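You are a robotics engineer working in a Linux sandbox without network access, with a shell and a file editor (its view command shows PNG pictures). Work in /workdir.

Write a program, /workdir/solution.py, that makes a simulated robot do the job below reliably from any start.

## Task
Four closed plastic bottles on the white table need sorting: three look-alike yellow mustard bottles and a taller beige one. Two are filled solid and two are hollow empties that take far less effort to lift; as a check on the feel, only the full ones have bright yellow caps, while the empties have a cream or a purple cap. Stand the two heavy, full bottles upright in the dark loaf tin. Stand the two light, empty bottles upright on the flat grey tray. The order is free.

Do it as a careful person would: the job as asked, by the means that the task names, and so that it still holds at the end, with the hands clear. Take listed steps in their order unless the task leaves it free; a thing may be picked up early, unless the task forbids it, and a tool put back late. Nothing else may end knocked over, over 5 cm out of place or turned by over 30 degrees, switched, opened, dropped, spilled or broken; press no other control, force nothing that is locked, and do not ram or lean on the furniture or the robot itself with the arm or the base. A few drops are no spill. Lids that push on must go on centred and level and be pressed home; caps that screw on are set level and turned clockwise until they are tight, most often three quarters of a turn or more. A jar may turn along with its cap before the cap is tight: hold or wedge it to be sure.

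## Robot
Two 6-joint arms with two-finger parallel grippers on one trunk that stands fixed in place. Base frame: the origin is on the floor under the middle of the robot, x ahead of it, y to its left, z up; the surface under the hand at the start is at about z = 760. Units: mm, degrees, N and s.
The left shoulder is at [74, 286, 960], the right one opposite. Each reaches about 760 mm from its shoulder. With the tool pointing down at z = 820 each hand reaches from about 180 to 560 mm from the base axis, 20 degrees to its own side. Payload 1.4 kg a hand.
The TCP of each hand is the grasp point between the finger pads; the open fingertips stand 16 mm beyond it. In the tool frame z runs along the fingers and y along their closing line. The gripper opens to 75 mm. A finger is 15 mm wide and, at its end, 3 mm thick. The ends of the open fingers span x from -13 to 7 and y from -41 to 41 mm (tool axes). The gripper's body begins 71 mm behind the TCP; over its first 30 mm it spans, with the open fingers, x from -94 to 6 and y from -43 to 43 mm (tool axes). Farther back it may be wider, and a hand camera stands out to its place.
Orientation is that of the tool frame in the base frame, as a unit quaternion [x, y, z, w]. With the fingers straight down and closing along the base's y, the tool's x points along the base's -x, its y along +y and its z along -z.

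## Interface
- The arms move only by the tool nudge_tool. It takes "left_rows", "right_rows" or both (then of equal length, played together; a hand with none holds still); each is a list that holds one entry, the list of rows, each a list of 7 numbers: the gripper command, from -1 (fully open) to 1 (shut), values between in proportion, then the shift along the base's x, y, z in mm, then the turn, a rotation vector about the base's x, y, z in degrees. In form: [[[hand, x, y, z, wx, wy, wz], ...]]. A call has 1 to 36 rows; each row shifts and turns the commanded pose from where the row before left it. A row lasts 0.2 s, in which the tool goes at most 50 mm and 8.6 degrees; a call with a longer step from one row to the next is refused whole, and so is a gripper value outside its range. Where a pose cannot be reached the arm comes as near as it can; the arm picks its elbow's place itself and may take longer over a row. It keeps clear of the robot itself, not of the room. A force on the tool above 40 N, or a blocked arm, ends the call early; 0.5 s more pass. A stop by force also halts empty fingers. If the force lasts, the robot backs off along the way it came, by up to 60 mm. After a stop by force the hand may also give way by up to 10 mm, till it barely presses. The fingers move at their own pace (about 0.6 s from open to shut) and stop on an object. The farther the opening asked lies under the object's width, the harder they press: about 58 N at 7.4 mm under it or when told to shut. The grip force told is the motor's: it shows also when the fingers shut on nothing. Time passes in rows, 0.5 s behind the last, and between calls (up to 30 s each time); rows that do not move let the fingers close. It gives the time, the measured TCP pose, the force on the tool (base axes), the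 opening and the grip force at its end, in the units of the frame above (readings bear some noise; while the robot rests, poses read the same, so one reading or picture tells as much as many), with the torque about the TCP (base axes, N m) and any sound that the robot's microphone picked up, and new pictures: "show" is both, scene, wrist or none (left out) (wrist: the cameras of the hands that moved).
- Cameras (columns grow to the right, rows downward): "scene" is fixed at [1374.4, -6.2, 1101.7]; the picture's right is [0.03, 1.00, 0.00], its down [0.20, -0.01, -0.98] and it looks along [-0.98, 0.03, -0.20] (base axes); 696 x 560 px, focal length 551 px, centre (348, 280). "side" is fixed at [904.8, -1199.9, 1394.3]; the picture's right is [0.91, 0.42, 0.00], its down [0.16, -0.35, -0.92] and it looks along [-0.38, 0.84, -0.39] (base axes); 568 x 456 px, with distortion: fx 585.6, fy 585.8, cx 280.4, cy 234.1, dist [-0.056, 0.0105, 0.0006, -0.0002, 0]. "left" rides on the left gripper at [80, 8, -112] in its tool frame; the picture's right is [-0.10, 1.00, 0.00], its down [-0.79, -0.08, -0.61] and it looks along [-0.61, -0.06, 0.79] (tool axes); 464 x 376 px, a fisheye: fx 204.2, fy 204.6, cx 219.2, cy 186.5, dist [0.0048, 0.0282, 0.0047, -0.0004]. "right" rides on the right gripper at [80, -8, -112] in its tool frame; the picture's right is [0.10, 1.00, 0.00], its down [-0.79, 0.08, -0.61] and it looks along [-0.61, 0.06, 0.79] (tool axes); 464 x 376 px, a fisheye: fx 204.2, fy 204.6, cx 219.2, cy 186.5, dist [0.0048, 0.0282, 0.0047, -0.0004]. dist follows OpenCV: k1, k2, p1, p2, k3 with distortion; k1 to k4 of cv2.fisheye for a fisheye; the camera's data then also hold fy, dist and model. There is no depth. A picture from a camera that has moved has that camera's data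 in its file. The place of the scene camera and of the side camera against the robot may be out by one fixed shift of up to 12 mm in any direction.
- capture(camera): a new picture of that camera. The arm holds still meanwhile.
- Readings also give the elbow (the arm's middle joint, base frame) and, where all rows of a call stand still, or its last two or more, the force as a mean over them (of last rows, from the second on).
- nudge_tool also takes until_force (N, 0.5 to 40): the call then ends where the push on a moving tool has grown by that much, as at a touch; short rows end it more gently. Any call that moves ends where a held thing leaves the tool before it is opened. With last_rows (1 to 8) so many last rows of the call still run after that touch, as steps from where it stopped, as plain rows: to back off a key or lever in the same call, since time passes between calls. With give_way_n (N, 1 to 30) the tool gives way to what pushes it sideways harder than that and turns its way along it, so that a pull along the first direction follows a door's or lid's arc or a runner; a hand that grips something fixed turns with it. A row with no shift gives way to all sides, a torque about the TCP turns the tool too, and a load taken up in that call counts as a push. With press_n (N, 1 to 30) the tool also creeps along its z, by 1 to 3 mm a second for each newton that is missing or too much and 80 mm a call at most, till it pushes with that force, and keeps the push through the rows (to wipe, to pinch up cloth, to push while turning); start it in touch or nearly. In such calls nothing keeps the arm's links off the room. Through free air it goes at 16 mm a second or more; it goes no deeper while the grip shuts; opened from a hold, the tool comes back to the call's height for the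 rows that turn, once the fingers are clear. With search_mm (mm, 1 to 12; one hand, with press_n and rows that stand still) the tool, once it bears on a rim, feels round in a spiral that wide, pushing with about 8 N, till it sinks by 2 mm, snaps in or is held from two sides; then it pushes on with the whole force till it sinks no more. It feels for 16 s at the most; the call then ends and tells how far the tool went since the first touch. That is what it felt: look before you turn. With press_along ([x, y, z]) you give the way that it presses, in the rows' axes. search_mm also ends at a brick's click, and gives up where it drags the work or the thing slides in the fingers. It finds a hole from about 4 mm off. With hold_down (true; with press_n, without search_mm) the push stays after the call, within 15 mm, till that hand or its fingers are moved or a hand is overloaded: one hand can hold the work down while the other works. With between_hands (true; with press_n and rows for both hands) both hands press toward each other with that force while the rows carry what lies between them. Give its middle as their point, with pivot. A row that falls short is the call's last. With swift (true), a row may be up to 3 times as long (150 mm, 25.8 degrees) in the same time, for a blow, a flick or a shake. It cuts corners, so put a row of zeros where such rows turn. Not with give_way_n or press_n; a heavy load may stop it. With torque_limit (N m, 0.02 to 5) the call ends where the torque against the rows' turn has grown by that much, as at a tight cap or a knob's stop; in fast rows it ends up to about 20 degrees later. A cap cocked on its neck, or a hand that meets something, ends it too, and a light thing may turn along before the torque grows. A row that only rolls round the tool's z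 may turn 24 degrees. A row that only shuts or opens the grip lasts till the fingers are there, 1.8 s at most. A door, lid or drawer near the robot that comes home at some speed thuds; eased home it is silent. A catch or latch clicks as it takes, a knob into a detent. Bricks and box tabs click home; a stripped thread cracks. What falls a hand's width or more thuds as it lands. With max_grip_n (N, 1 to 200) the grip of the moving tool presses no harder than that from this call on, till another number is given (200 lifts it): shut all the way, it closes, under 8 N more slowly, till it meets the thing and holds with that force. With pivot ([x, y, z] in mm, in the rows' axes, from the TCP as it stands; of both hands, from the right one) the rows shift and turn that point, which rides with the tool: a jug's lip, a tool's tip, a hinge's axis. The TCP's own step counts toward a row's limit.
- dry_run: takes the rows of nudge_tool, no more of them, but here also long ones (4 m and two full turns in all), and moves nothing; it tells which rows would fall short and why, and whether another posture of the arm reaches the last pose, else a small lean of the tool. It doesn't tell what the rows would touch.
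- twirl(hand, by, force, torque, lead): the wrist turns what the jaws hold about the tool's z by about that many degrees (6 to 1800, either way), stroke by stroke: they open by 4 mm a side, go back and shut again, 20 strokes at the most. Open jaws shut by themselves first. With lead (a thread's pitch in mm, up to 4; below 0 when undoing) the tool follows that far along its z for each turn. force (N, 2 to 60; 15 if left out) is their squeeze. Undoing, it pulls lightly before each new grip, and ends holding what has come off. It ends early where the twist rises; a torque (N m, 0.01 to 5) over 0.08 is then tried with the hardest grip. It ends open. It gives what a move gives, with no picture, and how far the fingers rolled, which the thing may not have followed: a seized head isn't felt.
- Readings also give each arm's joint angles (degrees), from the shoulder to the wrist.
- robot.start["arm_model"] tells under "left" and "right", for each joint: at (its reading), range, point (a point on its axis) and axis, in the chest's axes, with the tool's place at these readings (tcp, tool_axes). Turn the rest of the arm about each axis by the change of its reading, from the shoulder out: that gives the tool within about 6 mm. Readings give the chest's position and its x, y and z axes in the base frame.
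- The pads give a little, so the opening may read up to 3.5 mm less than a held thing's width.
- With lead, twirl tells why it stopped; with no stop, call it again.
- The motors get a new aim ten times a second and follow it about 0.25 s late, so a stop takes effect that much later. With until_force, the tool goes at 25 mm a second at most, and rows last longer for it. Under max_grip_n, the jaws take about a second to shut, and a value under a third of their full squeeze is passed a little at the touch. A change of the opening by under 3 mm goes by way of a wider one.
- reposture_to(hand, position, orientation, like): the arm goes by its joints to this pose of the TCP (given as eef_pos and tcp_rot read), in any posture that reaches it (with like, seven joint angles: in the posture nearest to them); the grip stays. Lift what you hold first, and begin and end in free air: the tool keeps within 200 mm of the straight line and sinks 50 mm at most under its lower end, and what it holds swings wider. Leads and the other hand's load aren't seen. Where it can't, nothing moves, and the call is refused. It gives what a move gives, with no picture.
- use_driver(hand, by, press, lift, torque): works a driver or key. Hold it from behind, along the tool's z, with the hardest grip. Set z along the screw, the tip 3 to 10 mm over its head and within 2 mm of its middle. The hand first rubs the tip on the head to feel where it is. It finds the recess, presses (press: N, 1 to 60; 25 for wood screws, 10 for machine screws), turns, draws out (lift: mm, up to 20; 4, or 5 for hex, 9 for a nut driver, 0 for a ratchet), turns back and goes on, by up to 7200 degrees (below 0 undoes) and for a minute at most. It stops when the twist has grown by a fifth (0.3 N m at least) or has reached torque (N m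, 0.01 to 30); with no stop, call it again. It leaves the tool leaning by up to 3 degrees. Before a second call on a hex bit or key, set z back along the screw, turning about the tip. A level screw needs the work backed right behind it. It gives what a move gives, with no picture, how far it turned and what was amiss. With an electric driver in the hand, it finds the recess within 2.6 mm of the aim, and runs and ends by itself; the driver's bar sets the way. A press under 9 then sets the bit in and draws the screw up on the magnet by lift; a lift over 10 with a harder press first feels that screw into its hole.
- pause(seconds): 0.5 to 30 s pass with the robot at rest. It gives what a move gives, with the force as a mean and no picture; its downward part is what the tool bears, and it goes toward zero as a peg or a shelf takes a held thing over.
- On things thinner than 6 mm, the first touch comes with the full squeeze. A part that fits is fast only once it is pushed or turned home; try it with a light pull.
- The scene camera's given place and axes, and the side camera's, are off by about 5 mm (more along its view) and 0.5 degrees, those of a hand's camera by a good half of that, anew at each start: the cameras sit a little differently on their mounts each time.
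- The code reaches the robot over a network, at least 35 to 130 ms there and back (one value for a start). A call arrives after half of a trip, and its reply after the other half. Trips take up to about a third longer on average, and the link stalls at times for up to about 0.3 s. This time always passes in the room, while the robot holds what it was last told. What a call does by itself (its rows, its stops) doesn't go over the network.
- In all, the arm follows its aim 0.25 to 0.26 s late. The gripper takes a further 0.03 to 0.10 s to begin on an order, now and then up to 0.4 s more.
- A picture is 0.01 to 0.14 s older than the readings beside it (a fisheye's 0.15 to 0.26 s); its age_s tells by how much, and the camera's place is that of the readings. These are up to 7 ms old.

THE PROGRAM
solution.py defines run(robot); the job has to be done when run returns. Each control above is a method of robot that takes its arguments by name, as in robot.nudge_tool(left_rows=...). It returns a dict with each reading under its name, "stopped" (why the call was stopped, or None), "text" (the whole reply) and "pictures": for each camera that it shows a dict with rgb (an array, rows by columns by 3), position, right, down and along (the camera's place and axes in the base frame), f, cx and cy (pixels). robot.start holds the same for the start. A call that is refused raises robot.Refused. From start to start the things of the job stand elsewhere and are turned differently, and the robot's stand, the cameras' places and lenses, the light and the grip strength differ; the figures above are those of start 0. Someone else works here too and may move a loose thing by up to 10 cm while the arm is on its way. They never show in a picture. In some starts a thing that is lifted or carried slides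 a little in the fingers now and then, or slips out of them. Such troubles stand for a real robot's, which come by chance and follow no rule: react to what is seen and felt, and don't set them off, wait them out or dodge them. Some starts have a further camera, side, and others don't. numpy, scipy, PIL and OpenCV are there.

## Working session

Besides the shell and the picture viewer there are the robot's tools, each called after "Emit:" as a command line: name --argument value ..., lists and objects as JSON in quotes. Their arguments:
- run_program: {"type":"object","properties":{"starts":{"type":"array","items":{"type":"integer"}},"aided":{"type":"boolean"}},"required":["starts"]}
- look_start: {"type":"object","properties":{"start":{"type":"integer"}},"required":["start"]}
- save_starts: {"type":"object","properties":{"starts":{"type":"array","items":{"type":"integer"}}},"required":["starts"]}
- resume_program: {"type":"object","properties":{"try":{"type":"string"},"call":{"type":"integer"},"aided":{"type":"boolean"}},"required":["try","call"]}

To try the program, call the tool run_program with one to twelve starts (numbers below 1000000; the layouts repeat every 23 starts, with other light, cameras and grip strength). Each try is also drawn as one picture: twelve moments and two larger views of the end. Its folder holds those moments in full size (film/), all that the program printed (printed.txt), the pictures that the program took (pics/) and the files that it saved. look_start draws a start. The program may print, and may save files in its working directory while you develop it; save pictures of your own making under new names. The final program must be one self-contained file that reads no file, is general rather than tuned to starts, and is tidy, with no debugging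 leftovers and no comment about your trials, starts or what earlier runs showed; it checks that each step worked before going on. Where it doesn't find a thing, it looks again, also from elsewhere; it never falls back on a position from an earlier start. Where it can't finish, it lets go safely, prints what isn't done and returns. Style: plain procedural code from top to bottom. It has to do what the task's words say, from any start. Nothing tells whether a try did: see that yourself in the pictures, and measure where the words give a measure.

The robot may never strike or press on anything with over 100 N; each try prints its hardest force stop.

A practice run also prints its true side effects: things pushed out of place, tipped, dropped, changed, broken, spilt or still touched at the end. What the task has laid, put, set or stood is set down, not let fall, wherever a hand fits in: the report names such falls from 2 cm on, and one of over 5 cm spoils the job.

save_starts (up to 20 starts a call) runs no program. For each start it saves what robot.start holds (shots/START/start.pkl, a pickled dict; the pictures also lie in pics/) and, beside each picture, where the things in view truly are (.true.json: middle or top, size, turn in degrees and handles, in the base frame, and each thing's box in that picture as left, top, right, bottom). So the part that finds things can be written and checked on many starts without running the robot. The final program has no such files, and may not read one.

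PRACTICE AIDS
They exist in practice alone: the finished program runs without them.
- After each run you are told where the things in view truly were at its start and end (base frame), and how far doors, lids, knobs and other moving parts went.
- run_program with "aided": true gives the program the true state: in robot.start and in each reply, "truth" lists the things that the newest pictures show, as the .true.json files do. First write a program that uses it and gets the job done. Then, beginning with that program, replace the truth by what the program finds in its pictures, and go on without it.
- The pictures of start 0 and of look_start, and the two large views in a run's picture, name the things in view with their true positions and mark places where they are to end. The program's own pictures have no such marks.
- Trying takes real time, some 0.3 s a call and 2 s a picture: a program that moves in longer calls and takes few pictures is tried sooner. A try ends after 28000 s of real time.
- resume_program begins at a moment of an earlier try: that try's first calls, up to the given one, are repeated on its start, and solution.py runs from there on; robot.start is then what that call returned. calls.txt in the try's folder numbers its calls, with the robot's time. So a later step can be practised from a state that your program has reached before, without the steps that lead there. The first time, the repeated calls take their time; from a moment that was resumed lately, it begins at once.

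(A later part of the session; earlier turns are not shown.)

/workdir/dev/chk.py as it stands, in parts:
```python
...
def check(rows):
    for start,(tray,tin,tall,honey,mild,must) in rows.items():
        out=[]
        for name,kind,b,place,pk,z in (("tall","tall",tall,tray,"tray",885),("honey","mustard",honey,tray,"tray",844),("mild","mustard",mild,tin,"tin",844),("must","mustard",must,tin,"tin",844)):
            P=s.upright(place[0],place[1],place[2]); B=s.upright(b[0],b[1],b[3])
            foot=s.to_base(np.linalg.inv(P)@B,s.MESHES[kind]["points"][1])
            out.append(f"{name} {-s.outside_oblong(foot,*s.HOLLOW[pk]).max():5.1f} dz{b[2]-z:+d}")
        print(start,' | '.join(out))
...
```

Emit:
run_program --starts '[5012,5013,5014,5015,5016,5017,5018,5019,5020,5021,5022,5023]'

```text
start 5012: the program ran to its end; ended at 506 s after 380 calls; force stops 0; side effects: none; picture: runs/020_start5012/film.png
truly, at the start (base frame, mm): cleanser bottle middle [550.0, -70.0, 881.0], turned 42.0 degrees; object tray middle [544.0, -399.0, 771.0], turned -28.0 degrees; mild mustard bottle middle [377.0, 20.0, 840.0], turned -72.0 degrees; loaf tin top [498.0, 333.0, 764.0], turned 178.0 degrees; mustard bottle middle [661.0, 95.0, 840.0], turned -165.0 degrees; honey mustard bottle middle [724.0, -60.0, 840.0], turned 19.0 degrees; nozzle cap middle [377.0, 20.0, 929.0], turned -72.0 degrees; cleanser cap middle [550.0, -70.0, 995.0], turned 42.0 degrees; nozzle cap middle [661.0, 95.0, 929.0], turned -165.0 degrees; loaf tin middle [498.0, 333.0, 795.0], turned 178.0 degrees; nozzle cap middle [724.0, -60.0, 929.0], turned 19.0 degrees
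truly, at the end (base frame, mm): cleanser bottle middle [604.0, -462.0, 885.0], turned 30.0 degrees; object tray middle [544.0, -399.0, 771.0], turned -28.0 degrees; mild mustard bottle middle [550.0, 331.0, 844.0], turned 29.0 degrees; loaf tin top [498.0, 333.0, 764.0], turned 178.0 degrees; mustard bottle middle [447.0, 336.0, 844.0], turned 143.0 degrees; honey mustard bottle middle [495.0, -365.0, 844.0], turned 42.0 degrees; nozzle cap middle [447.0, 336.0, 933.0], turned 143.0 degrees; nozzle cap middle [495.0, -365.0, 933.0], turned 42.0 degrees; nozzle cap middle [550.0, 331.0, 933.0], turned 29.0 degrees; cleanser cap middle [604.0, -462.0, 999.0], turned 30.0 degrees; loaf tin middle [498.0, 333.0, 795.0], turned 178.0 degrees

start 5013: the program ran to its end; ended at 518 s after 390 calls; force stops 0; side effects: none; picture: runs/020_start5013/film.png
truly, at the start (base frame, mm): cleanser bottle middle [461.0, 48.0, 881.0], turned 148.0 degrees; object tray middle [633.0, -242.0, 771.0], turned 176.0 degrees; mild mustard bottle middle [547.0, 151.0, 840.0], turned 176.0 degrees; loaf tin top [667.0, 423.0, 764.0], turned -92.0 degrees; mustard bottle middle [478.0, 259.0, 840.0], turned -128.0 degrees; honey mustard bottle middle [624.0, 14.0, 840.0], turned 3.0 degrees; cleanser cap middle [461.0, 48.0, 995.0], turned 148.0 degrees; nozzle cap middle [478.0, 259.0, 929.0], turned -128.0 degrees; nozzle cap middle [547.0, 151.0, 929.0], turned 176.0 degrees; nozzle cap middle [624.0, 14.0, 929.0], turned 3.0 degrees
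truly, at the end (base frame, mm): cleanser bottle middle [715.0, -269.0, 885.0], turned 99.0 degrees; object tray middle [633.0, -242.0, 771.0], turned 176.0 degrees; mild mustard bottle middle [663.0, 372.0, 844.0], turned -123.0 degrees; mustard bottle middle [655.0, 470.0, 844.0], turned -90.0 degrees; honey mustard bottle middle [571.0, -226.0, 844.0], turned 59.0 degrees; nozzle cap middle [571.0, -226.0, 933.0], turned 59.0 degrees; nozzle cap middle [663.0, 372.0, 933.0], turned -123.0 degrees; nozzle cap middle [655.0, 470.0, 933.0], turned -90.0 degrees; cleanser cap middle [715.0, -269.0, 999.0], turned 99.0 degrees
truly, parts that move: scale power button slides from 0 (shut) to 2 (open) mm: -0 at the start, -0 to -0 on the way, -0 at the end; kitchen scale tare button slides from 0 (shut) to 2 (open) mm: -0 at the start, -0 to -0 on the way, -0 at the end

start 5014: the program ran to its end; ended at 533 s after 384 calls; force stops 0; side effects: none; picture: runs/020_start5014/film.png
truly, at the start (base frame, mm): cleanser bottle middle [281.0, -74.0, 881.0], turned -57.0 degrees; object tray middle [529.0, -347.0, 771.0], turned -17.0 degrees; mild mustard bottle middle [360.0, 168.0, 840.0], turned 4.0 degrees; mustard bottle middle [466.0, -5.0, 840.0], turned 39.0 degrees; honey mustard bottle middle [656.0, -37.0, 840.0], turned -67.0 degrees; cleanser cap middle [281.0, -74.0, 995.0], turned -57.0 degrees; nozzle cap middle [360.0, 168.0, 929.0], turned 4.0 degrees; nozzle cap middle [466.0, -5.0, 929.0], turned 39.0 degrees; nozzle cap middle [656.0, -37.0, 929.0], turned -67.0 degrees; loaf tin middle [464.0, 378.0, 795.0], turned -26.0 degrees
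truly, at the end (base frame, mm): cleanser bottle middle [600.0, -388.0, 885.0], turned -111.0 degrees; object tray middle [529.0, -347.0, 771.0], turned -17.0 degrees; mild mustard bottle middle [517.0, 365.0, 844.0], turned -27.0 degrees; loaf tin top [464.0, 378.0, 764.0], turned -26.0 degrees; mustard bottle middle [415.0, 400.0, 844.0], turned 4.0 degrees; honey mustard bottle middle [477.0, -315.0, 844.0], turned -146.0 degrees; nozzle cap middle [415.0, 400.0, 933.0], turned 4.0 degrees; nozzle cap middle [477.0, -315.0, 933.0], turned -146.0 degrees; nozzle cap middle [517.0, 365.0, 933.0], turned -27.0 degrees; cleanser cap middle [600.0, -388.0, 999.0], turned -111.0 degrees; loaf tin middle [464.0, 378.0, 795.0], turned -26.0 degrees
truly, parts that move: kitchen scale tare button slides from 0 (shut) to 2 (open) mm: -0 at the start, -0 to -0 on the way, -0 at the end

start 5015: the program ran to its end; ended at 576 s after 430 calls; force stops 0; side effects: none; picture: runs/020_start5015/film.png
truly, at the start (base frame, mm): cleanser bottle middle [512.0, -30.0, 881.0], turned 144.0 degrees; object tray middle [603.0, -414.0, 771.0], turned 87.0 degrees; mild mustard bottle middle [424.0, 190.0, 840.0], turned 87.0 degrees; mustard bottle middle [679.0, 85.0, 840.0], turned 8.0 degrees; honey mustard bottle middle [663.0, -32.0, 840.0], turned -127.0 degrees; nozzle cap middle [424.0, 190.0, 929.0], turned 87.0 degrees; cleanser cap middle [512.0, -30.0, 995.0], turned 144.0 degrees; nozzle cap middle [663.0, -32.0, 929.0], turned -127.0 degrees; nozzle cap middle [679.0, 85.0, 929.0], turned 8.0 degrees
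truly, at the end (base frame, mm): cleanser bottle middle [640.0, -485.0, 885.0], turned 88.0 degrees; object tray middle [603.0, -414.0, 771.0], turned 87.0 degrees; mild mustard bottle middle [668.0, 356.0, 844.0], turned 176.0 degrees; loaf tin top [623.0, 352.0, 764.0], turned 174.0 degrees; mustard bottle middle [570.0, 358.0, 844.0], turned 26.0 degrees; honey mustard bottle middle [598.0, -339.0, 844.0], turned -169.0 degrees; nozzle cap middle [570.0, 358.0, 933.0], turned 26.0 degrees; nozzle cap middle [598.0, -339.0, 933.0], turned -169.0 degrees; cleanser cap middle [640.0, -485.0, 999.0], turned 88.0 degrees; nozzle cap middle [668.0, 356.0, 933.0], turned 176.0 degrees; loaf tin middle [623.0, 352.0, 795.0], turned 174.0 degrees
truly, parts that move: kitchen scale tare button slides from 0 (shut) to 2 (open) mm: -0 at the start, -0 to -0 on the way, -0 at the end; scale power button slides from 0 (shut) to 2 (open) mm: -0 at the start, -0 to -0 on the way, -0 at the end
A bottle has slipped out of the left hand.

start 5016: the program ran to its end; ended at 471 s after 370 calls; force stops 0; side effects: none; picture: runs/020_start5016/film.png
truly, at the start (base frame, mm): cleanser bottle middle [407.0, 2.0, 881.0], turned -109.0 degrees; object tray middle [536.0, -329.0, 771.0], turned 23.0 degrees; mild mustard bottle middle [428.0, 158.0, 840.0], turned -117.0 degrees; loaf tin top [561.0, 367.0, 764.0], turned 38.0 degrees; mustard bottle middle [633.0, 148.0, 840.0], turned 34.0 degrees; honey mustard bottle middle [608.0, -16.0, 840.0], turned 170.0 degrees; cleanser cap middle [407.0, 2.0, 995.0], turned -109.0 degrees; nozzle cap middle [428.0, 158.0, 929.0], turned -117.0 degrees; nozzle cap middle [608.0, -16.0, 929.0], turned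 170.0 degrees; nozzle cap middle [633.0, 148.0, 929.0], turned 34.0 degrees
truly, at the end (base frame, mm): cleanser bottle middle [614.0, -340.0, 885.0], turned -156.0 degrees; object tray middle [536.0, -329.0, 771.0], turned 23.0 degrees; mild mustard bottle middle [601.0, 400.0, 844.0], turned -110.0 degrees; loaf tin top [561.0, 367.0, 764.0], turned 38.0 degrees; mustard bottle middle [523.0, 335.0, 844.0], turned 6.0 degrees; honey mustard bottle middle [456.0, -344.0, 844.0], turned 115.0 degrees; nozzle cap middle [456.0, -344.0, 933.0], turned 115.0 degrees; nozzle cap middle [523.0, 335.0, 933.0], turned 6.0 degrees; cleanser cap middle [614.0, -340.0, 999.0], turned -156.0 degrees; nozzle cap middle [601.0, 400.0, 933.0], turned -110.0 degrees; loaf tin middle [561.0, 367.0, 795.0], turned 38.0 degrees
truly, parts that move: kitchen scale tare button slides from 0 (shut) to 2 (open) mm: -0 at the start, -0 to -0 on the way, -0 at the end; scale power button slides from 0 (shut) to 2 (open) mm: -0 at the start, -0 to -0 on the way, -0 at the end

start 5017: the program ran to its end; ended at 576 s after 391 calls; force stops 0; side effects: none; picture: runs/020_start5017/film.png
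truly, at the start (base frame, mm): cleanser bottle middle [483.0, 56.0, 881.0], turned -143.0 degrees; object tray middle [487.0, -322.0, 771.0], turned 90.0 degrees; mild mustard bottle middle [380.0, 140.0, 840.0], turned -93.0 degrees; loaf tin top [491.0, 390.0, 764.0], turned 29.0 degrees; mustard bottle middle [498.0, 193.0, 840.0], turned 83.0 degrees; honey mustard bottle middle [657.0, 93.0, 840.0], turned 58.0 degrees; nozzle cap middle [380.0, 140.0, 929.0], turned -93.0 degrees; cleanser cap middle [483.0, 56.0, 995.0], turned -143.0 degrees; nozzle cap middle [498.0, 193.0, 929.0], turned 83.0 degrees; nozzle cap middle [657.0, 93.0, 929.0], turned 58.0 degrees; loaf tin middle [491.0, 390.0, 795.0], turned 29.0 degrees
truly, at the end (base frame, mm): cleanser bottle middle [510.0, -409.0, 885.0], turned 179.0 degrees; object tray middle [487.0, -322.0, 771.0], turned 90.0 degrees; mild mustard bottle middle [540.0, 415.0, 844.0], turned -7.0 degrees; loaf tin top [491.0, 390.0, 764.0], turned 29.0 degrees; mustard bottle middle [443.0, 360.0, 844.0], turned -179.0 degrees; honey mustard bottle middle [469.0, -246.0, 844.0], turned -9.0 degrees; cleanser cap middle [510.0, -409.0, 999.0], turned 179.0 degrees; nozzle cap middle [443.0, 360.0, 933.0], turned -179.0 degrees; nozzle cap middle [540.0, 415.0, 933.0], turned -7.0 degrees; nozzle cap middle [469.0, -246.0, 933.0], turned -9.0 degrees; loaf tin middle [491.0, 390.0, 795.0], turned 29.0 degrees
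truly, parts that move: kitchen scale tare button slides from 0 (shut) to 2 (open) mm: -0 at the start, -0 to -0 on the way, -0 at the end
A bottle has slipped out of the left hand.

start 5018: the program ran to its end; ended at 482 s after 361 calls; force stops 0; side effects: none; picture: runs/020_start5018/film.png
truly, at the start (base frame, mm): cleanser bottle middle [590.0, -226.0, 881.0], turned -15.0 degrees; object tray middle [546.0, -462.0, 771.0], turned -176.0 degrees; mild mustard bottle middle [408.0, -17.0, 840.0], turned -151.0 degrees; loaf tin top [445.0, 233.0, 764.0], turned 89.0 degrees; mustard bottle middle [542.0, 12.0, 840.0], turned -178.0 degrees; honey mustard bottle middle [679.0, 13.0, 840.0], turned 45.0 degrees; nozzle cap middle [408.0, -17.0, 929.0], turned -151.0 degrees; cleanser cap middle [590.0, -226.0, 995.0], turned -15.0 degrees; nozzle cap middle [542.0, 12.0, 929.0], turned -178.0 degrees; loaf tin middle [445.0, 233.0, 795.0], turned 89.0 degrees; nozzle cap middle [679.0, 13.0, 929.0], turned 45.0 degrees
truly, at the end (base frame, mm): cleanser bottle middle [621.0, -481.0, 885.0], turned -49.0 degrees; object tray middle [546.0, -462.0, 771.0], turned -176.0 degrees; mild mustard bottle middle [443.0, 281.0, 844.0], turned 117.0 degrees; loaf tin top [445.0, 233.0, 764.0], turned 89.0 degrees; mustard bottle middle [443.0, 182.0, 844.0], turned -125.0 degrees; honey mustard bottle middle [475.0, -485.0, 844.0], turned -77.0 degrees; nozzle cap middle [443.0, 281.0, 933.0], turned 117.0 degrees; nozzle cap middle [475.0, -485.0, 933.0], turned -77.0 degrees; nozzle cap middle [443.0, 182.0, 933.0], turned -125.0 degrees; cleanser cap middle [621.0, -481.0, 999.0], turned -49.0 degrees; loaf tin middle [445.0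, 233.0, 795.0], turned 89.0 degrees
truly, parts that move: scale power button slides from 0 (shut) to 2 (open) mm: -0 at the start, -0 to -0 on the way, -0 at the end; kitchen scale tare button slides from 0 (shut) to 2 (open) mm: -0 at the start, -0 to -0 on the way, -0 at the end

start 5019: the program ran to its end; ended at 473 s after 355 calls; force stops 0; side effects: none; picture: runs/020_start5019/film.png
truly, at the start (base frame, mm): cleanser bottle middle [487.0, 192.0, 881.0], turned 163.0 degrees; object tray middle [474.0, -182.0, 771.0], turned 4.0 degrees; mild mustard bottle middle [376.0, 389.0, 840.0], turned 75.0 degrees; loaf tin top [466.0, 588.0, 764.0], turned 29.0 degrees; mustard bottle middle [493.0, 406.0, 840.0], turned -6.0 degrees; honey mustard bottle middle [681.0, 332.0, 840.0], turned -40.0 degrees; nozzle cap middle [376.0, 389.0, 929.0], turned 75.0 degrees; cleanser cap middle [487.0, 192.0, 995.0], turned 163.0 degrees; nozzle cap middle [493.0, 406.0, 929.0], turned -6.0 degrees; nozzle cap middle [681.0, 332.0, 929.0], turned -40.0 degrees; loaf tin middle [466.0, 588.0, 795.0], turned 29.0 degrees
truly, at the end (base frame, mm): cleanser bottle middle [565.0, -201.0, 885.0], turned 94.0 degrees; object tray middle [474.0, -182.0, 771.0], turned 4.0 degrees; mild mustard bottle middle [509.0, 621.0, 844.0], turned 29.0 degrees; loaf tin top [466.0, 588.0, 764.0], turned 29.0 degrees; mustard bottle middle [428.0, 564.0, 844.0], turned 38.0 degrees; honey mustard bottle middle [411.0, -190.0, 844.0], turned -76.0 degrees; nozzle cap middle [411.0, -190.0, 933.0], turned -76.0 degrees; nozzle cap middle [428.0, 564.0, 933.0], turned 38.0 degrees; cleanser cap middle [565.0, -201.0, 999.0], turned 94.0 degrees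; nozzle cap middle [509.0, 621.0, 933.0], turned 29.0 degrees; loaf tin middle [466.0, 588.0, 795.0], turned 29.0 degrees
truly, parts that move: scale power button slides from 0 (shut) to 2 (open) mm: -0 at the start, -0 to -0 on the way, -0 at the end; kitchen scale tare button slides from 0 (shut) to 2 (open) mm: -0 at the start, -0 to -0 on the way, -0 at the end

start 5020: the program ran to its end; ended at 499 s after 392 calls; force stops 0; side effects: none; picture: runs/020_start5020/film.png
truly, at the start (base frame, mm): cleanser bottle middle [542.0, 90.0, 881.0], turned 159.0 degrees; object tray middle [636.0, -195.0, 771.0], turned 74.0 degrees; mild mustard bottle middle [434.0, 216.0, 840.0], turned 109.0 degrees; loaf tin top [602.0, 455.0, 764.0], turned 15.0 degrees; mustard bottle middle [629.0, 215.0, 840.0], turned -65.0 degrees; honey mustard bottle middle [733.0, 179.0, 840.0], turned -64.0 degrees; nozzle cap middle [434.0, 216.0, 929.0], turned 109.0 degrees; cleanser cap middle [542.0, 90.0, 995.0], turned 159.0 degrees; nozzle cap middle [629.0, 215.0, 929.0], turned -65.0 degrees
truly, at the end (base frame, mm): cleanser bottle middle [634.0, -277.0, 885.0], turned 149.0 degrees; object tray middle [636.0, -195.0, 771.0], turned 74.0 degrees; mild mustard bottle middle [647.0, 457.0, 844.0], turned -168.0 degrees; loaf tin top [602.0, 455.0, 764.0], turned 15.0 degrees; mustard bottle middle [553.0, 440.0, 844.0], turned -16.0 degrees; honey mustard bottle middle [615.0, -115.0, 844.0], turned -102.0 degrees; nozzle cap middle [553.0, 440.0, 933.0], turned -16.0 degrees; cleanser cap middle [634.0, -277.0, 999.0], turned 149.0 degrees; nozzle cap middle [647.0, 457.0, 933.0], turned -168.0 degrees; nozzle cap middle [615.0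, -115.0, 933.0], turned -102.0 degrees; loaf tin middle [602.0, 455.0, 795.0], turned 15.0 degrees
truly, parts that move: scale power button slides from 0 (shut) to 2 (open) mm: -0 at the start, -0 to -0 on the way, -0 at the end; kitchen scale tare button slides from 0 (shut) to 2 (open) mm: -0 at the start, -0 to -0 on the way, -0 at the end

start 5021: the program ran to its end; ended at 551 s after 401 calls; force stops 0; side effects: none; picture: runs/020_start5021/film.png
truly, at the start (base frame, mm): cleanser bottle middle [529.0, 57.0, 881.0], turned -51.0 degrees; object tray middle [574.0, -159.0, 771.0], turned 3.0 degrees; mild mustard bottle middle [482.0, 180.0, 840.0], turned 18.0 degrees; loaf tin top [452.0, 521.0, 764.0], turned -5.0 degrees; mustard bottle middle [650.0, 277.0, 840.0], turned -99.0 degrees; honey mustard bottle middle [734.0, 152.0, 840.0], turned 59.0 degrees; nozzle cap middle [482.0, 180.0, 929.0], turned 18.0 degrees; cleanser cap middle [529.0, 57.0, 995.0], turned -51.0 degrees; nozzle cap middle [650.0, 277.0, 929.0], turned -99.0 degrees; loaf tin middle [452.0, 521.0, 795.0], turned -5.0 degrees; nozzle cap middle [734.0, 152.0, 929.0], turned 59.0 degrees
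truly, at the end (base frame, mm): cleanser bottle middle [660.0, -173.0, 885.0], turned -86.0 degrees; object tray middle [574.0, -159.0, 771.0], turned 3.0 degrees; mild mustard bottle middle [510.0, 517.0, 844.0], turned 24.0 degrees; loaf tin top [452.0, 521.0, 764.0], turned -5.0 degrees; mustard bottle middle [400.0, 525.0, 844.0], turned -33.0 degrees; honey mustard bottle middle [511.0, -148.0, 844.0], turned 52.0 degrees; nozzle cap middle [400.0, 525.0, 933.0], turned -33.0 degrees; nozzle cap middle [510.0, 517.0, 933.0], turned 24.0 degrees; nozzle cap middle [511.0, -148.0, 933.0], turned 52.0 degrees; loaf tin middle [452.0, 521.0, 795.0], turned -5.0 degrees; cleanser cap middle [660.0, -173.0, 999.0], turned -86.0 degrees
truly, parts that move: kitchen scale tare button slides from 0 (shut) to 2 (open) mm: -0 at the start, -0 to -0 on the way, -0 at the end
A bottle has slid in the left hand.

start 5022: the program ran to its end; ended at 486 s after 378 calls; force stops 0; side effects: none; picture: runs/020_start5022/film.png
truly, at the start (base frame, mm): cleanser bottle middle [409.0, -32.0, 881.0], turned -10.0 degrees; object tray middle [504.0, -441.0, 771.0], turned 21.0 degrees; mild mustard bottle middle [405.0, 130.0, 840.0], turned 76.0 degrees; mustard bottle middle [531.0, 134.0, 840.0], turned 39.0 degrees; honey mustard bottle middle [648.0, -81.0, 840.0], turned -38.0 degrees; nozzle cap middle [405.0, 130.0, 929.0], turned 76.0 degrees; cleanser cap middle [409.0, -32.0, 995.0], turned -10.0 degrees; nozzle cap middle [531.0, 134.0, 929.0], turned 39.0 degrees; nozzle cap middle [648.0, -81.0, 929.0], turned -38.0 degrees; loaf tin middle [514.0, 362.0, 795.0], turned -60.0 degrees
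truly, at the end (base frame, mm): cleanser bottle middle [581.0, -429.0, 885.0], turned -71.0 degrees; object tray middle [504.0, -441.0, 771.0], turned 21.0 degrees; mild mustard bottle middle [542.0, 315.0, 844.0], turned 154.0 degrees; loaf tin top [514.0, 362.0, 764.0], turned -60.0 degrees; mustard bottle middle [490.0, 408.0, 844.0], turned -30.0 degrees; honey mustard bottle middle [448.0, -471.0, 844.0], turned -44.0 degrees; nozzle cap middle [448.0, -471.0, 933.0], turned -44.0 degrees; nozzle cap middle [490.0, 408.0, 933.0], turned -30.0 degrees; cleanser cap middle [581.0, -429.0, 999.0], turned -71.0 degrees; nozzle cap middle [542.0, 315.0, 933.0], turned 154.0 degrees; loaf tin middle [514.0, 362.0, 795.0], turned -60.0 degrees
truly, parts that move: kitchen scale tare button slides from 0 (shut) to 2 (open) mm: -0 at the start, -0 to -0 on the way, -0 at the end; scale power button slides from 0 (shut) to 2 (open) mm: -0 at the start, -0 to -0 on the way, -0 at the end

start 5023: the program ran to its end; ended at 530 s after 411 calls; force stops 0; side effects: none; picture: runs/020_start5023/film.png
truly, at the start (base frame, mm): cleanser bottle middle [470.0, 10.0, 881.0], turned -147.0 degrees; object tray middle [613.0, -245.0, 771.0], turned -95.0 degrees; mild mustard bottle middle [527.0, 209.0, 840.0], turned -141.0 degrees; loaf tin top [417.0, 435.0, 764.0], turned -76.0 degrees; mustard bottle middle [661.0, 344.0, 840.0], turned -16.0 degrees; honey mustard bottle middle [706.0, 115.0, 840.0], turned -63.0 degrees; cleanser cap middle [470.0, 10.0, 995.0], turned -147.0 degrees; nozzle cap middle [527.0, 209.0, 929.0], turned -141.0 degrees; loaf tin middle [417.0, 435.0, 795.0], turned -76.0 degrees; nozzle cap middle [661.0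, 344.0, 929.0], turned -16.0 degrees; nozzle cap middle [706.0, 115.0, 929.0], turned -63.0 degrees
truly, at the end (base frame, mm): cleanser bottle middle [626.0, -329.0, 885.0], turned 175.0 degrees; object tray middle [613.0, -245.0, 771.0], turned -95.0 degrees; mild mustard bottle middle [405.0, 489.0, 844.0], turned -105.0 degrees; loaf tin top [417.0, 435.0, 764.0], turned -76.0 degrees; mustard bottle middle [429.0, 390.0, 844.0], turned 80.0 degrees; honey mustard bottle middle [574.0, -171.0, 844.0], turned -94.0 degrees; nozzle cap middle [429.0, 390.0, 933.0], turned 80.0 degrees; nozzle cap middle [405.0, 489.0, 933.0], turned -105.0 degrees; cleanser cap middle [626.0, -329.0, 999.0], turned 175.0 degrees; loaf tin middle [417.0, 435.0, 795.0], turned -76.0 degrees; nozzle cap middle [574.0, -171.0, 933.0], turned -94.0 degrees
A bottle has slipped out of the left hand.
```

```bash
cd /workdir/dev; cat > chk2.py <<'EOF'
from chk import check
check({
5012:((544,-399,-28),(498,333,178),(604,-462,885,30),(495,-365,844,42),(550,331,844,29),(447,336,844,143)),
5013:((633,-242,176),(667,423,-92),(715,-269,885,99),(571,-226,844,59),(663,372,844,-123),(655,470,844,-90)),
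5014:((529,-347,-17),(464,378,-26),(600,-388,885,-111),(477,-315,844,-146),(517,365,844,-27),(415,400,844,4)),
5015:((603,-414,87),(623,352,174),(640,-485,885,88),(598,-339,844,-169),(668,356,844,176),(570,358,844,26)),
5016:((536,-329,23),(561,367,38),(614,-340,885,-156),(456,-344,844,115),(601,400,844,-110),(523,335,844,6)),
5017:((487,-322,90),(491,390,29),(510,-409,885,179),(469,-246,844,-9),(540,415,844,-7),(443,360,844,-179)),
5018:((546,-462,-176),(445,233,89),(621,-481,885,-49),(475,-485,844,-77),(443,281,844,117),(443,182,844,-125)),
5019:((474,-182,4),(466,588,29),(565,-201,885,94),(411,-190,844,-76),(509,621,844,29),(428,564,844,38)),
5020:((636,-195,74),(602,455,15),(634,-277,885,149),(615,-115,844,-102),(647,457,844,-168),(553,440,844,-16)),
5021:((574,-159,3),(452,521,-5),(660,-173,885,-86),(511,-148,844,52),(510,517,844,24),(400,525,844,-33)),
5022:((504,-441,21),(514,362,-60),(581,-429,885,-71),(448,-471,844,-44),(542,315,844,154),(490,408,844,-30)),
5023:((613,-245,-95),(417,435,-76),(626,-329,885,175),(574,-171,844,-94),(405,489,844,-105),(429,390,844,80))})
EOF
python3 chk2.py; cd ../runs; grep -H . 020_*/printed.txt; cmp 020_start5023/solution.py ../solution.py && echo same file
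```

```text
5012 tall  43.8 dz+0 | honey  68.9 dz+0 | mild  11.6 dz+0 | must   9.4 dz+0
5013 tall  48.8 dz+0 | honey  65.0 dz+0 | mild   9.6 dz+0 | must   6.4 dz+0
5014 tall  54.2 dz+0 | honey  63.7 dz+0 | mild   8.6 dz+0 | must  10.4 dz+0
5015 tall  48.9 dz+0 | honey  60.6 dz+0 | mild  11.3 dz+0 | must  11.1 dz+0
5016 tall  49.7 dz+0 | honey  58.3 dz+0 | mild  10.1 dz+0 | must   9.7 dz+0
5017 tall  48.3 dz+0 | honey  57.6 dz+0 | mild   8.5 dz+0 | must   7.3 dz+0
5018 tall  51.3 dz+0 | honey  57.6 dz+0 | mild   9.9 dz+0 | must   9.8 dz+0
5019 tall  46.0 dz+0 | honey  72.0 dz+0 | mild   9.3 dz+0 | must  15.9 dz+0
5020 tall  51.9 dz+0 | honey  49.5 dz+0 | mild  10.1 dz+0 | must  10.0 dz+0
5021 tall  50.1 dz+0 | honey  64.4 dz+0 | mild   5.9 dz+0 | must  11.7 dz+0
5022 tall  56.4 dz+0 | honey  68.4 dz+0 | mild  10.1 dz+0 | must   9.9 dz+0
5023 tall  52.7 dz+0 | honey  47.9 dz+0 | mild   8.7 dz+0 | must  13.5 dz+0
020_start5015/printed.txt:A bottle has slipped out of the left hand.
020_start5017/printed.txt:A bottle has slipped out of the left hand.
020_start5021/printed.txt:A bottle has slid in the left hand.
020_start5023/printed.txt:A bottle has slipped out of the left hand.
same file
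```

View /workdir/runs/020_start5015/film.png

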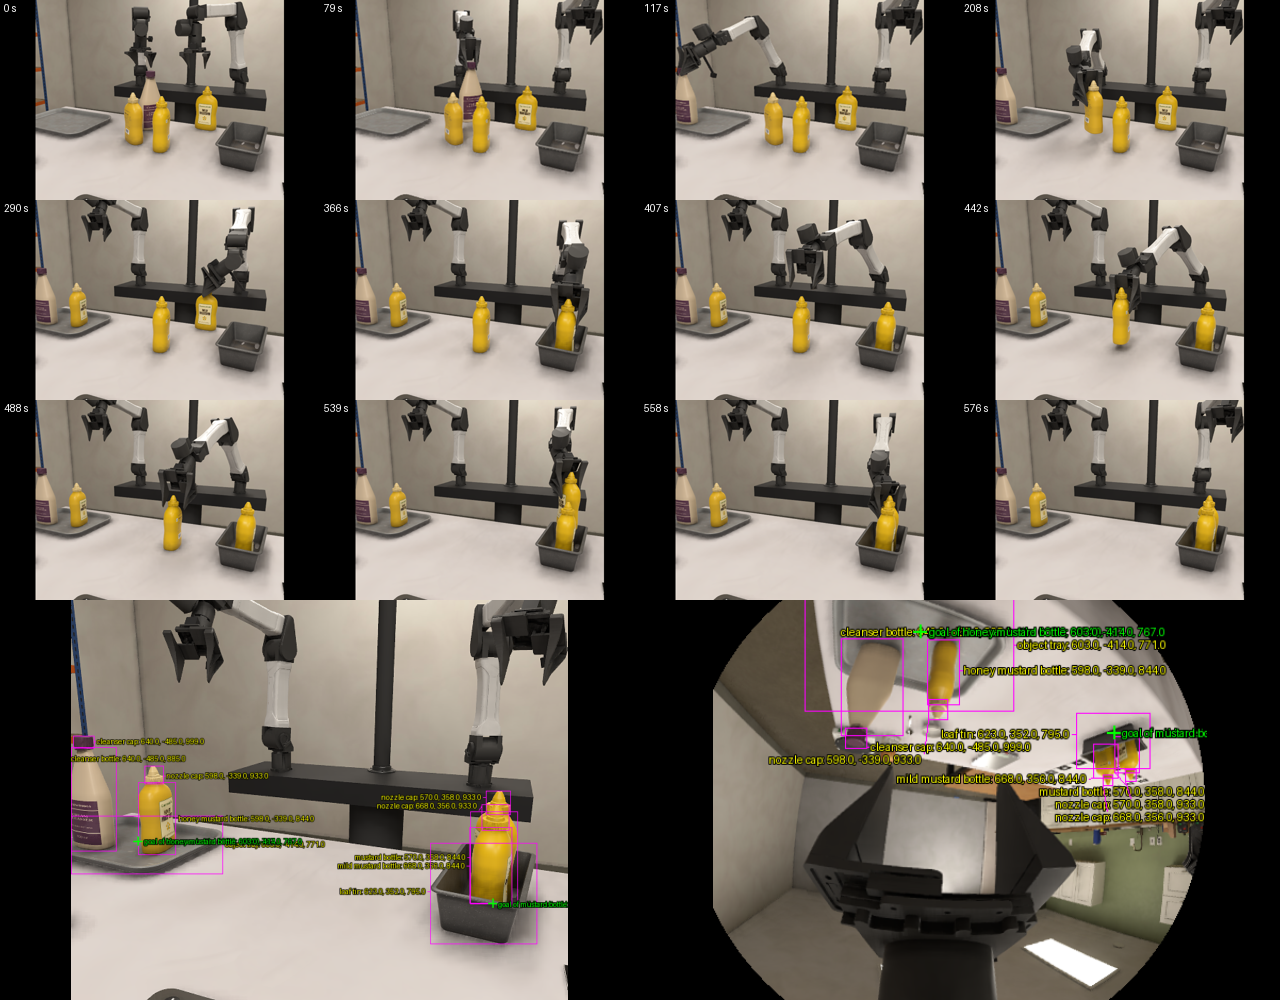

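View /workdir/runs/020_start5017/film.png

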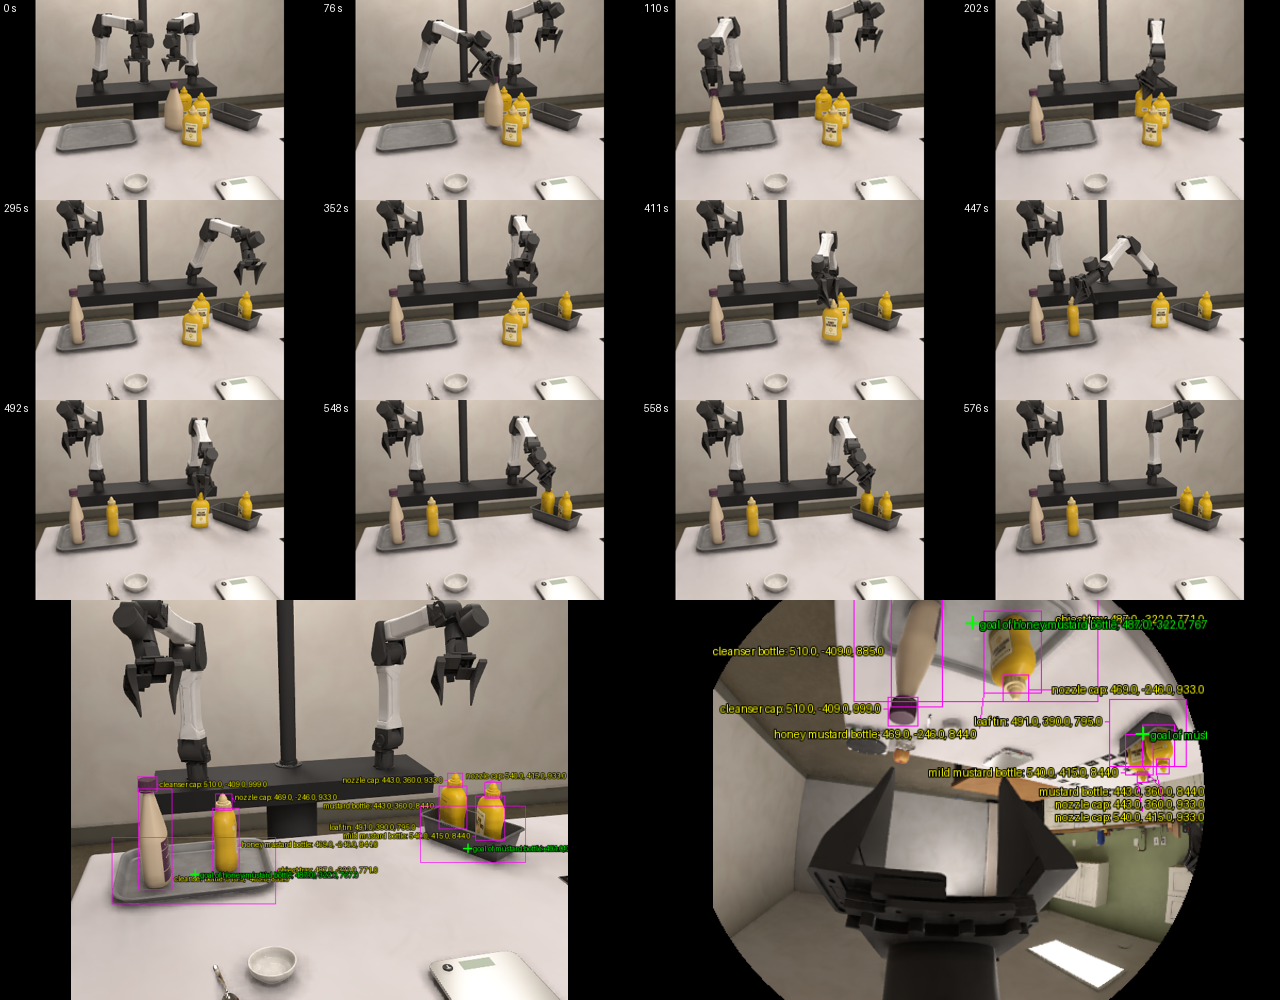

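View /workdir/runs/020_start5023/film.png

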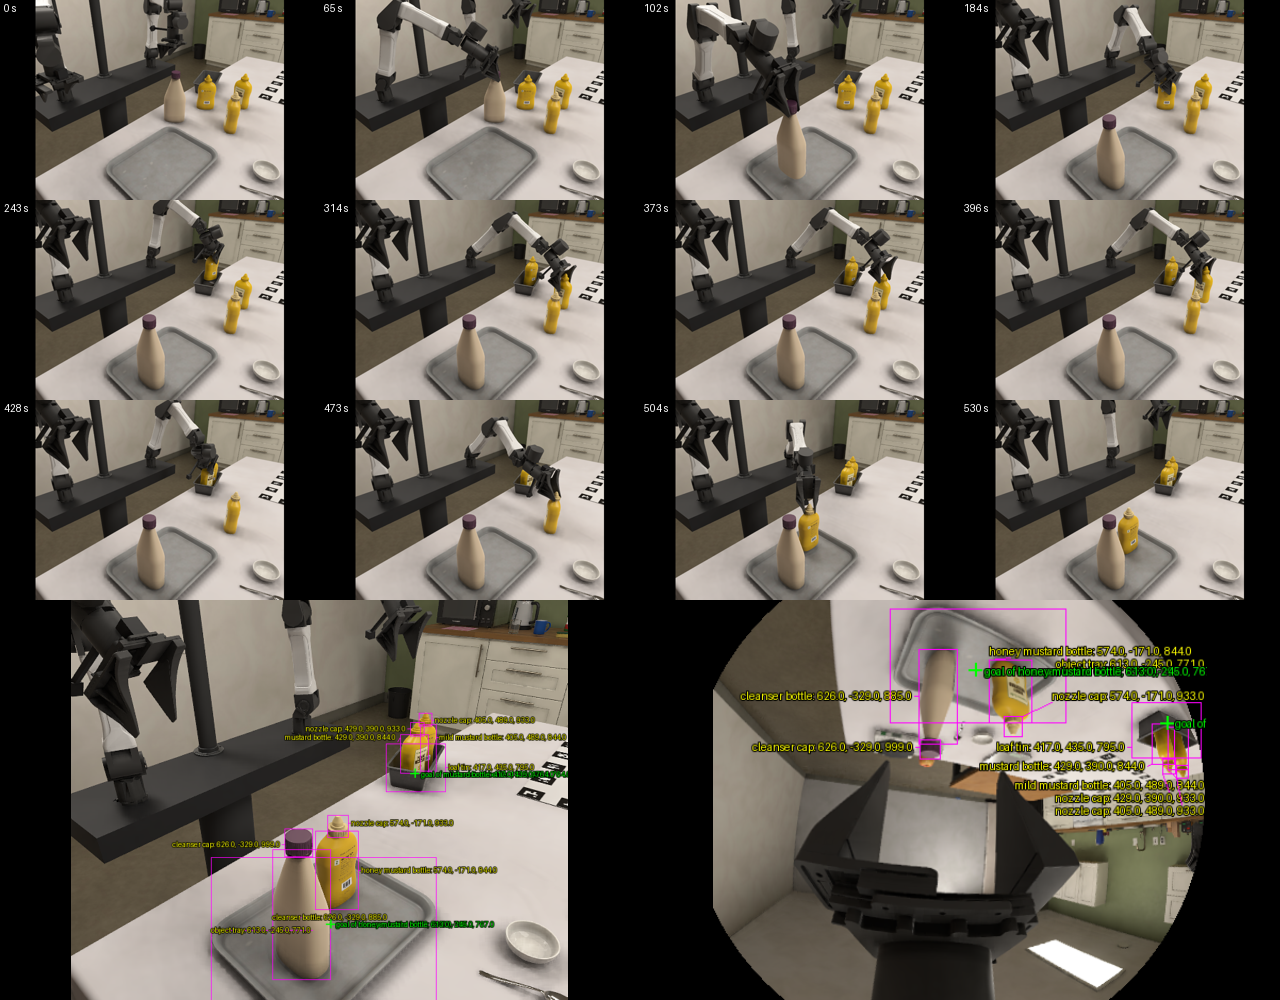

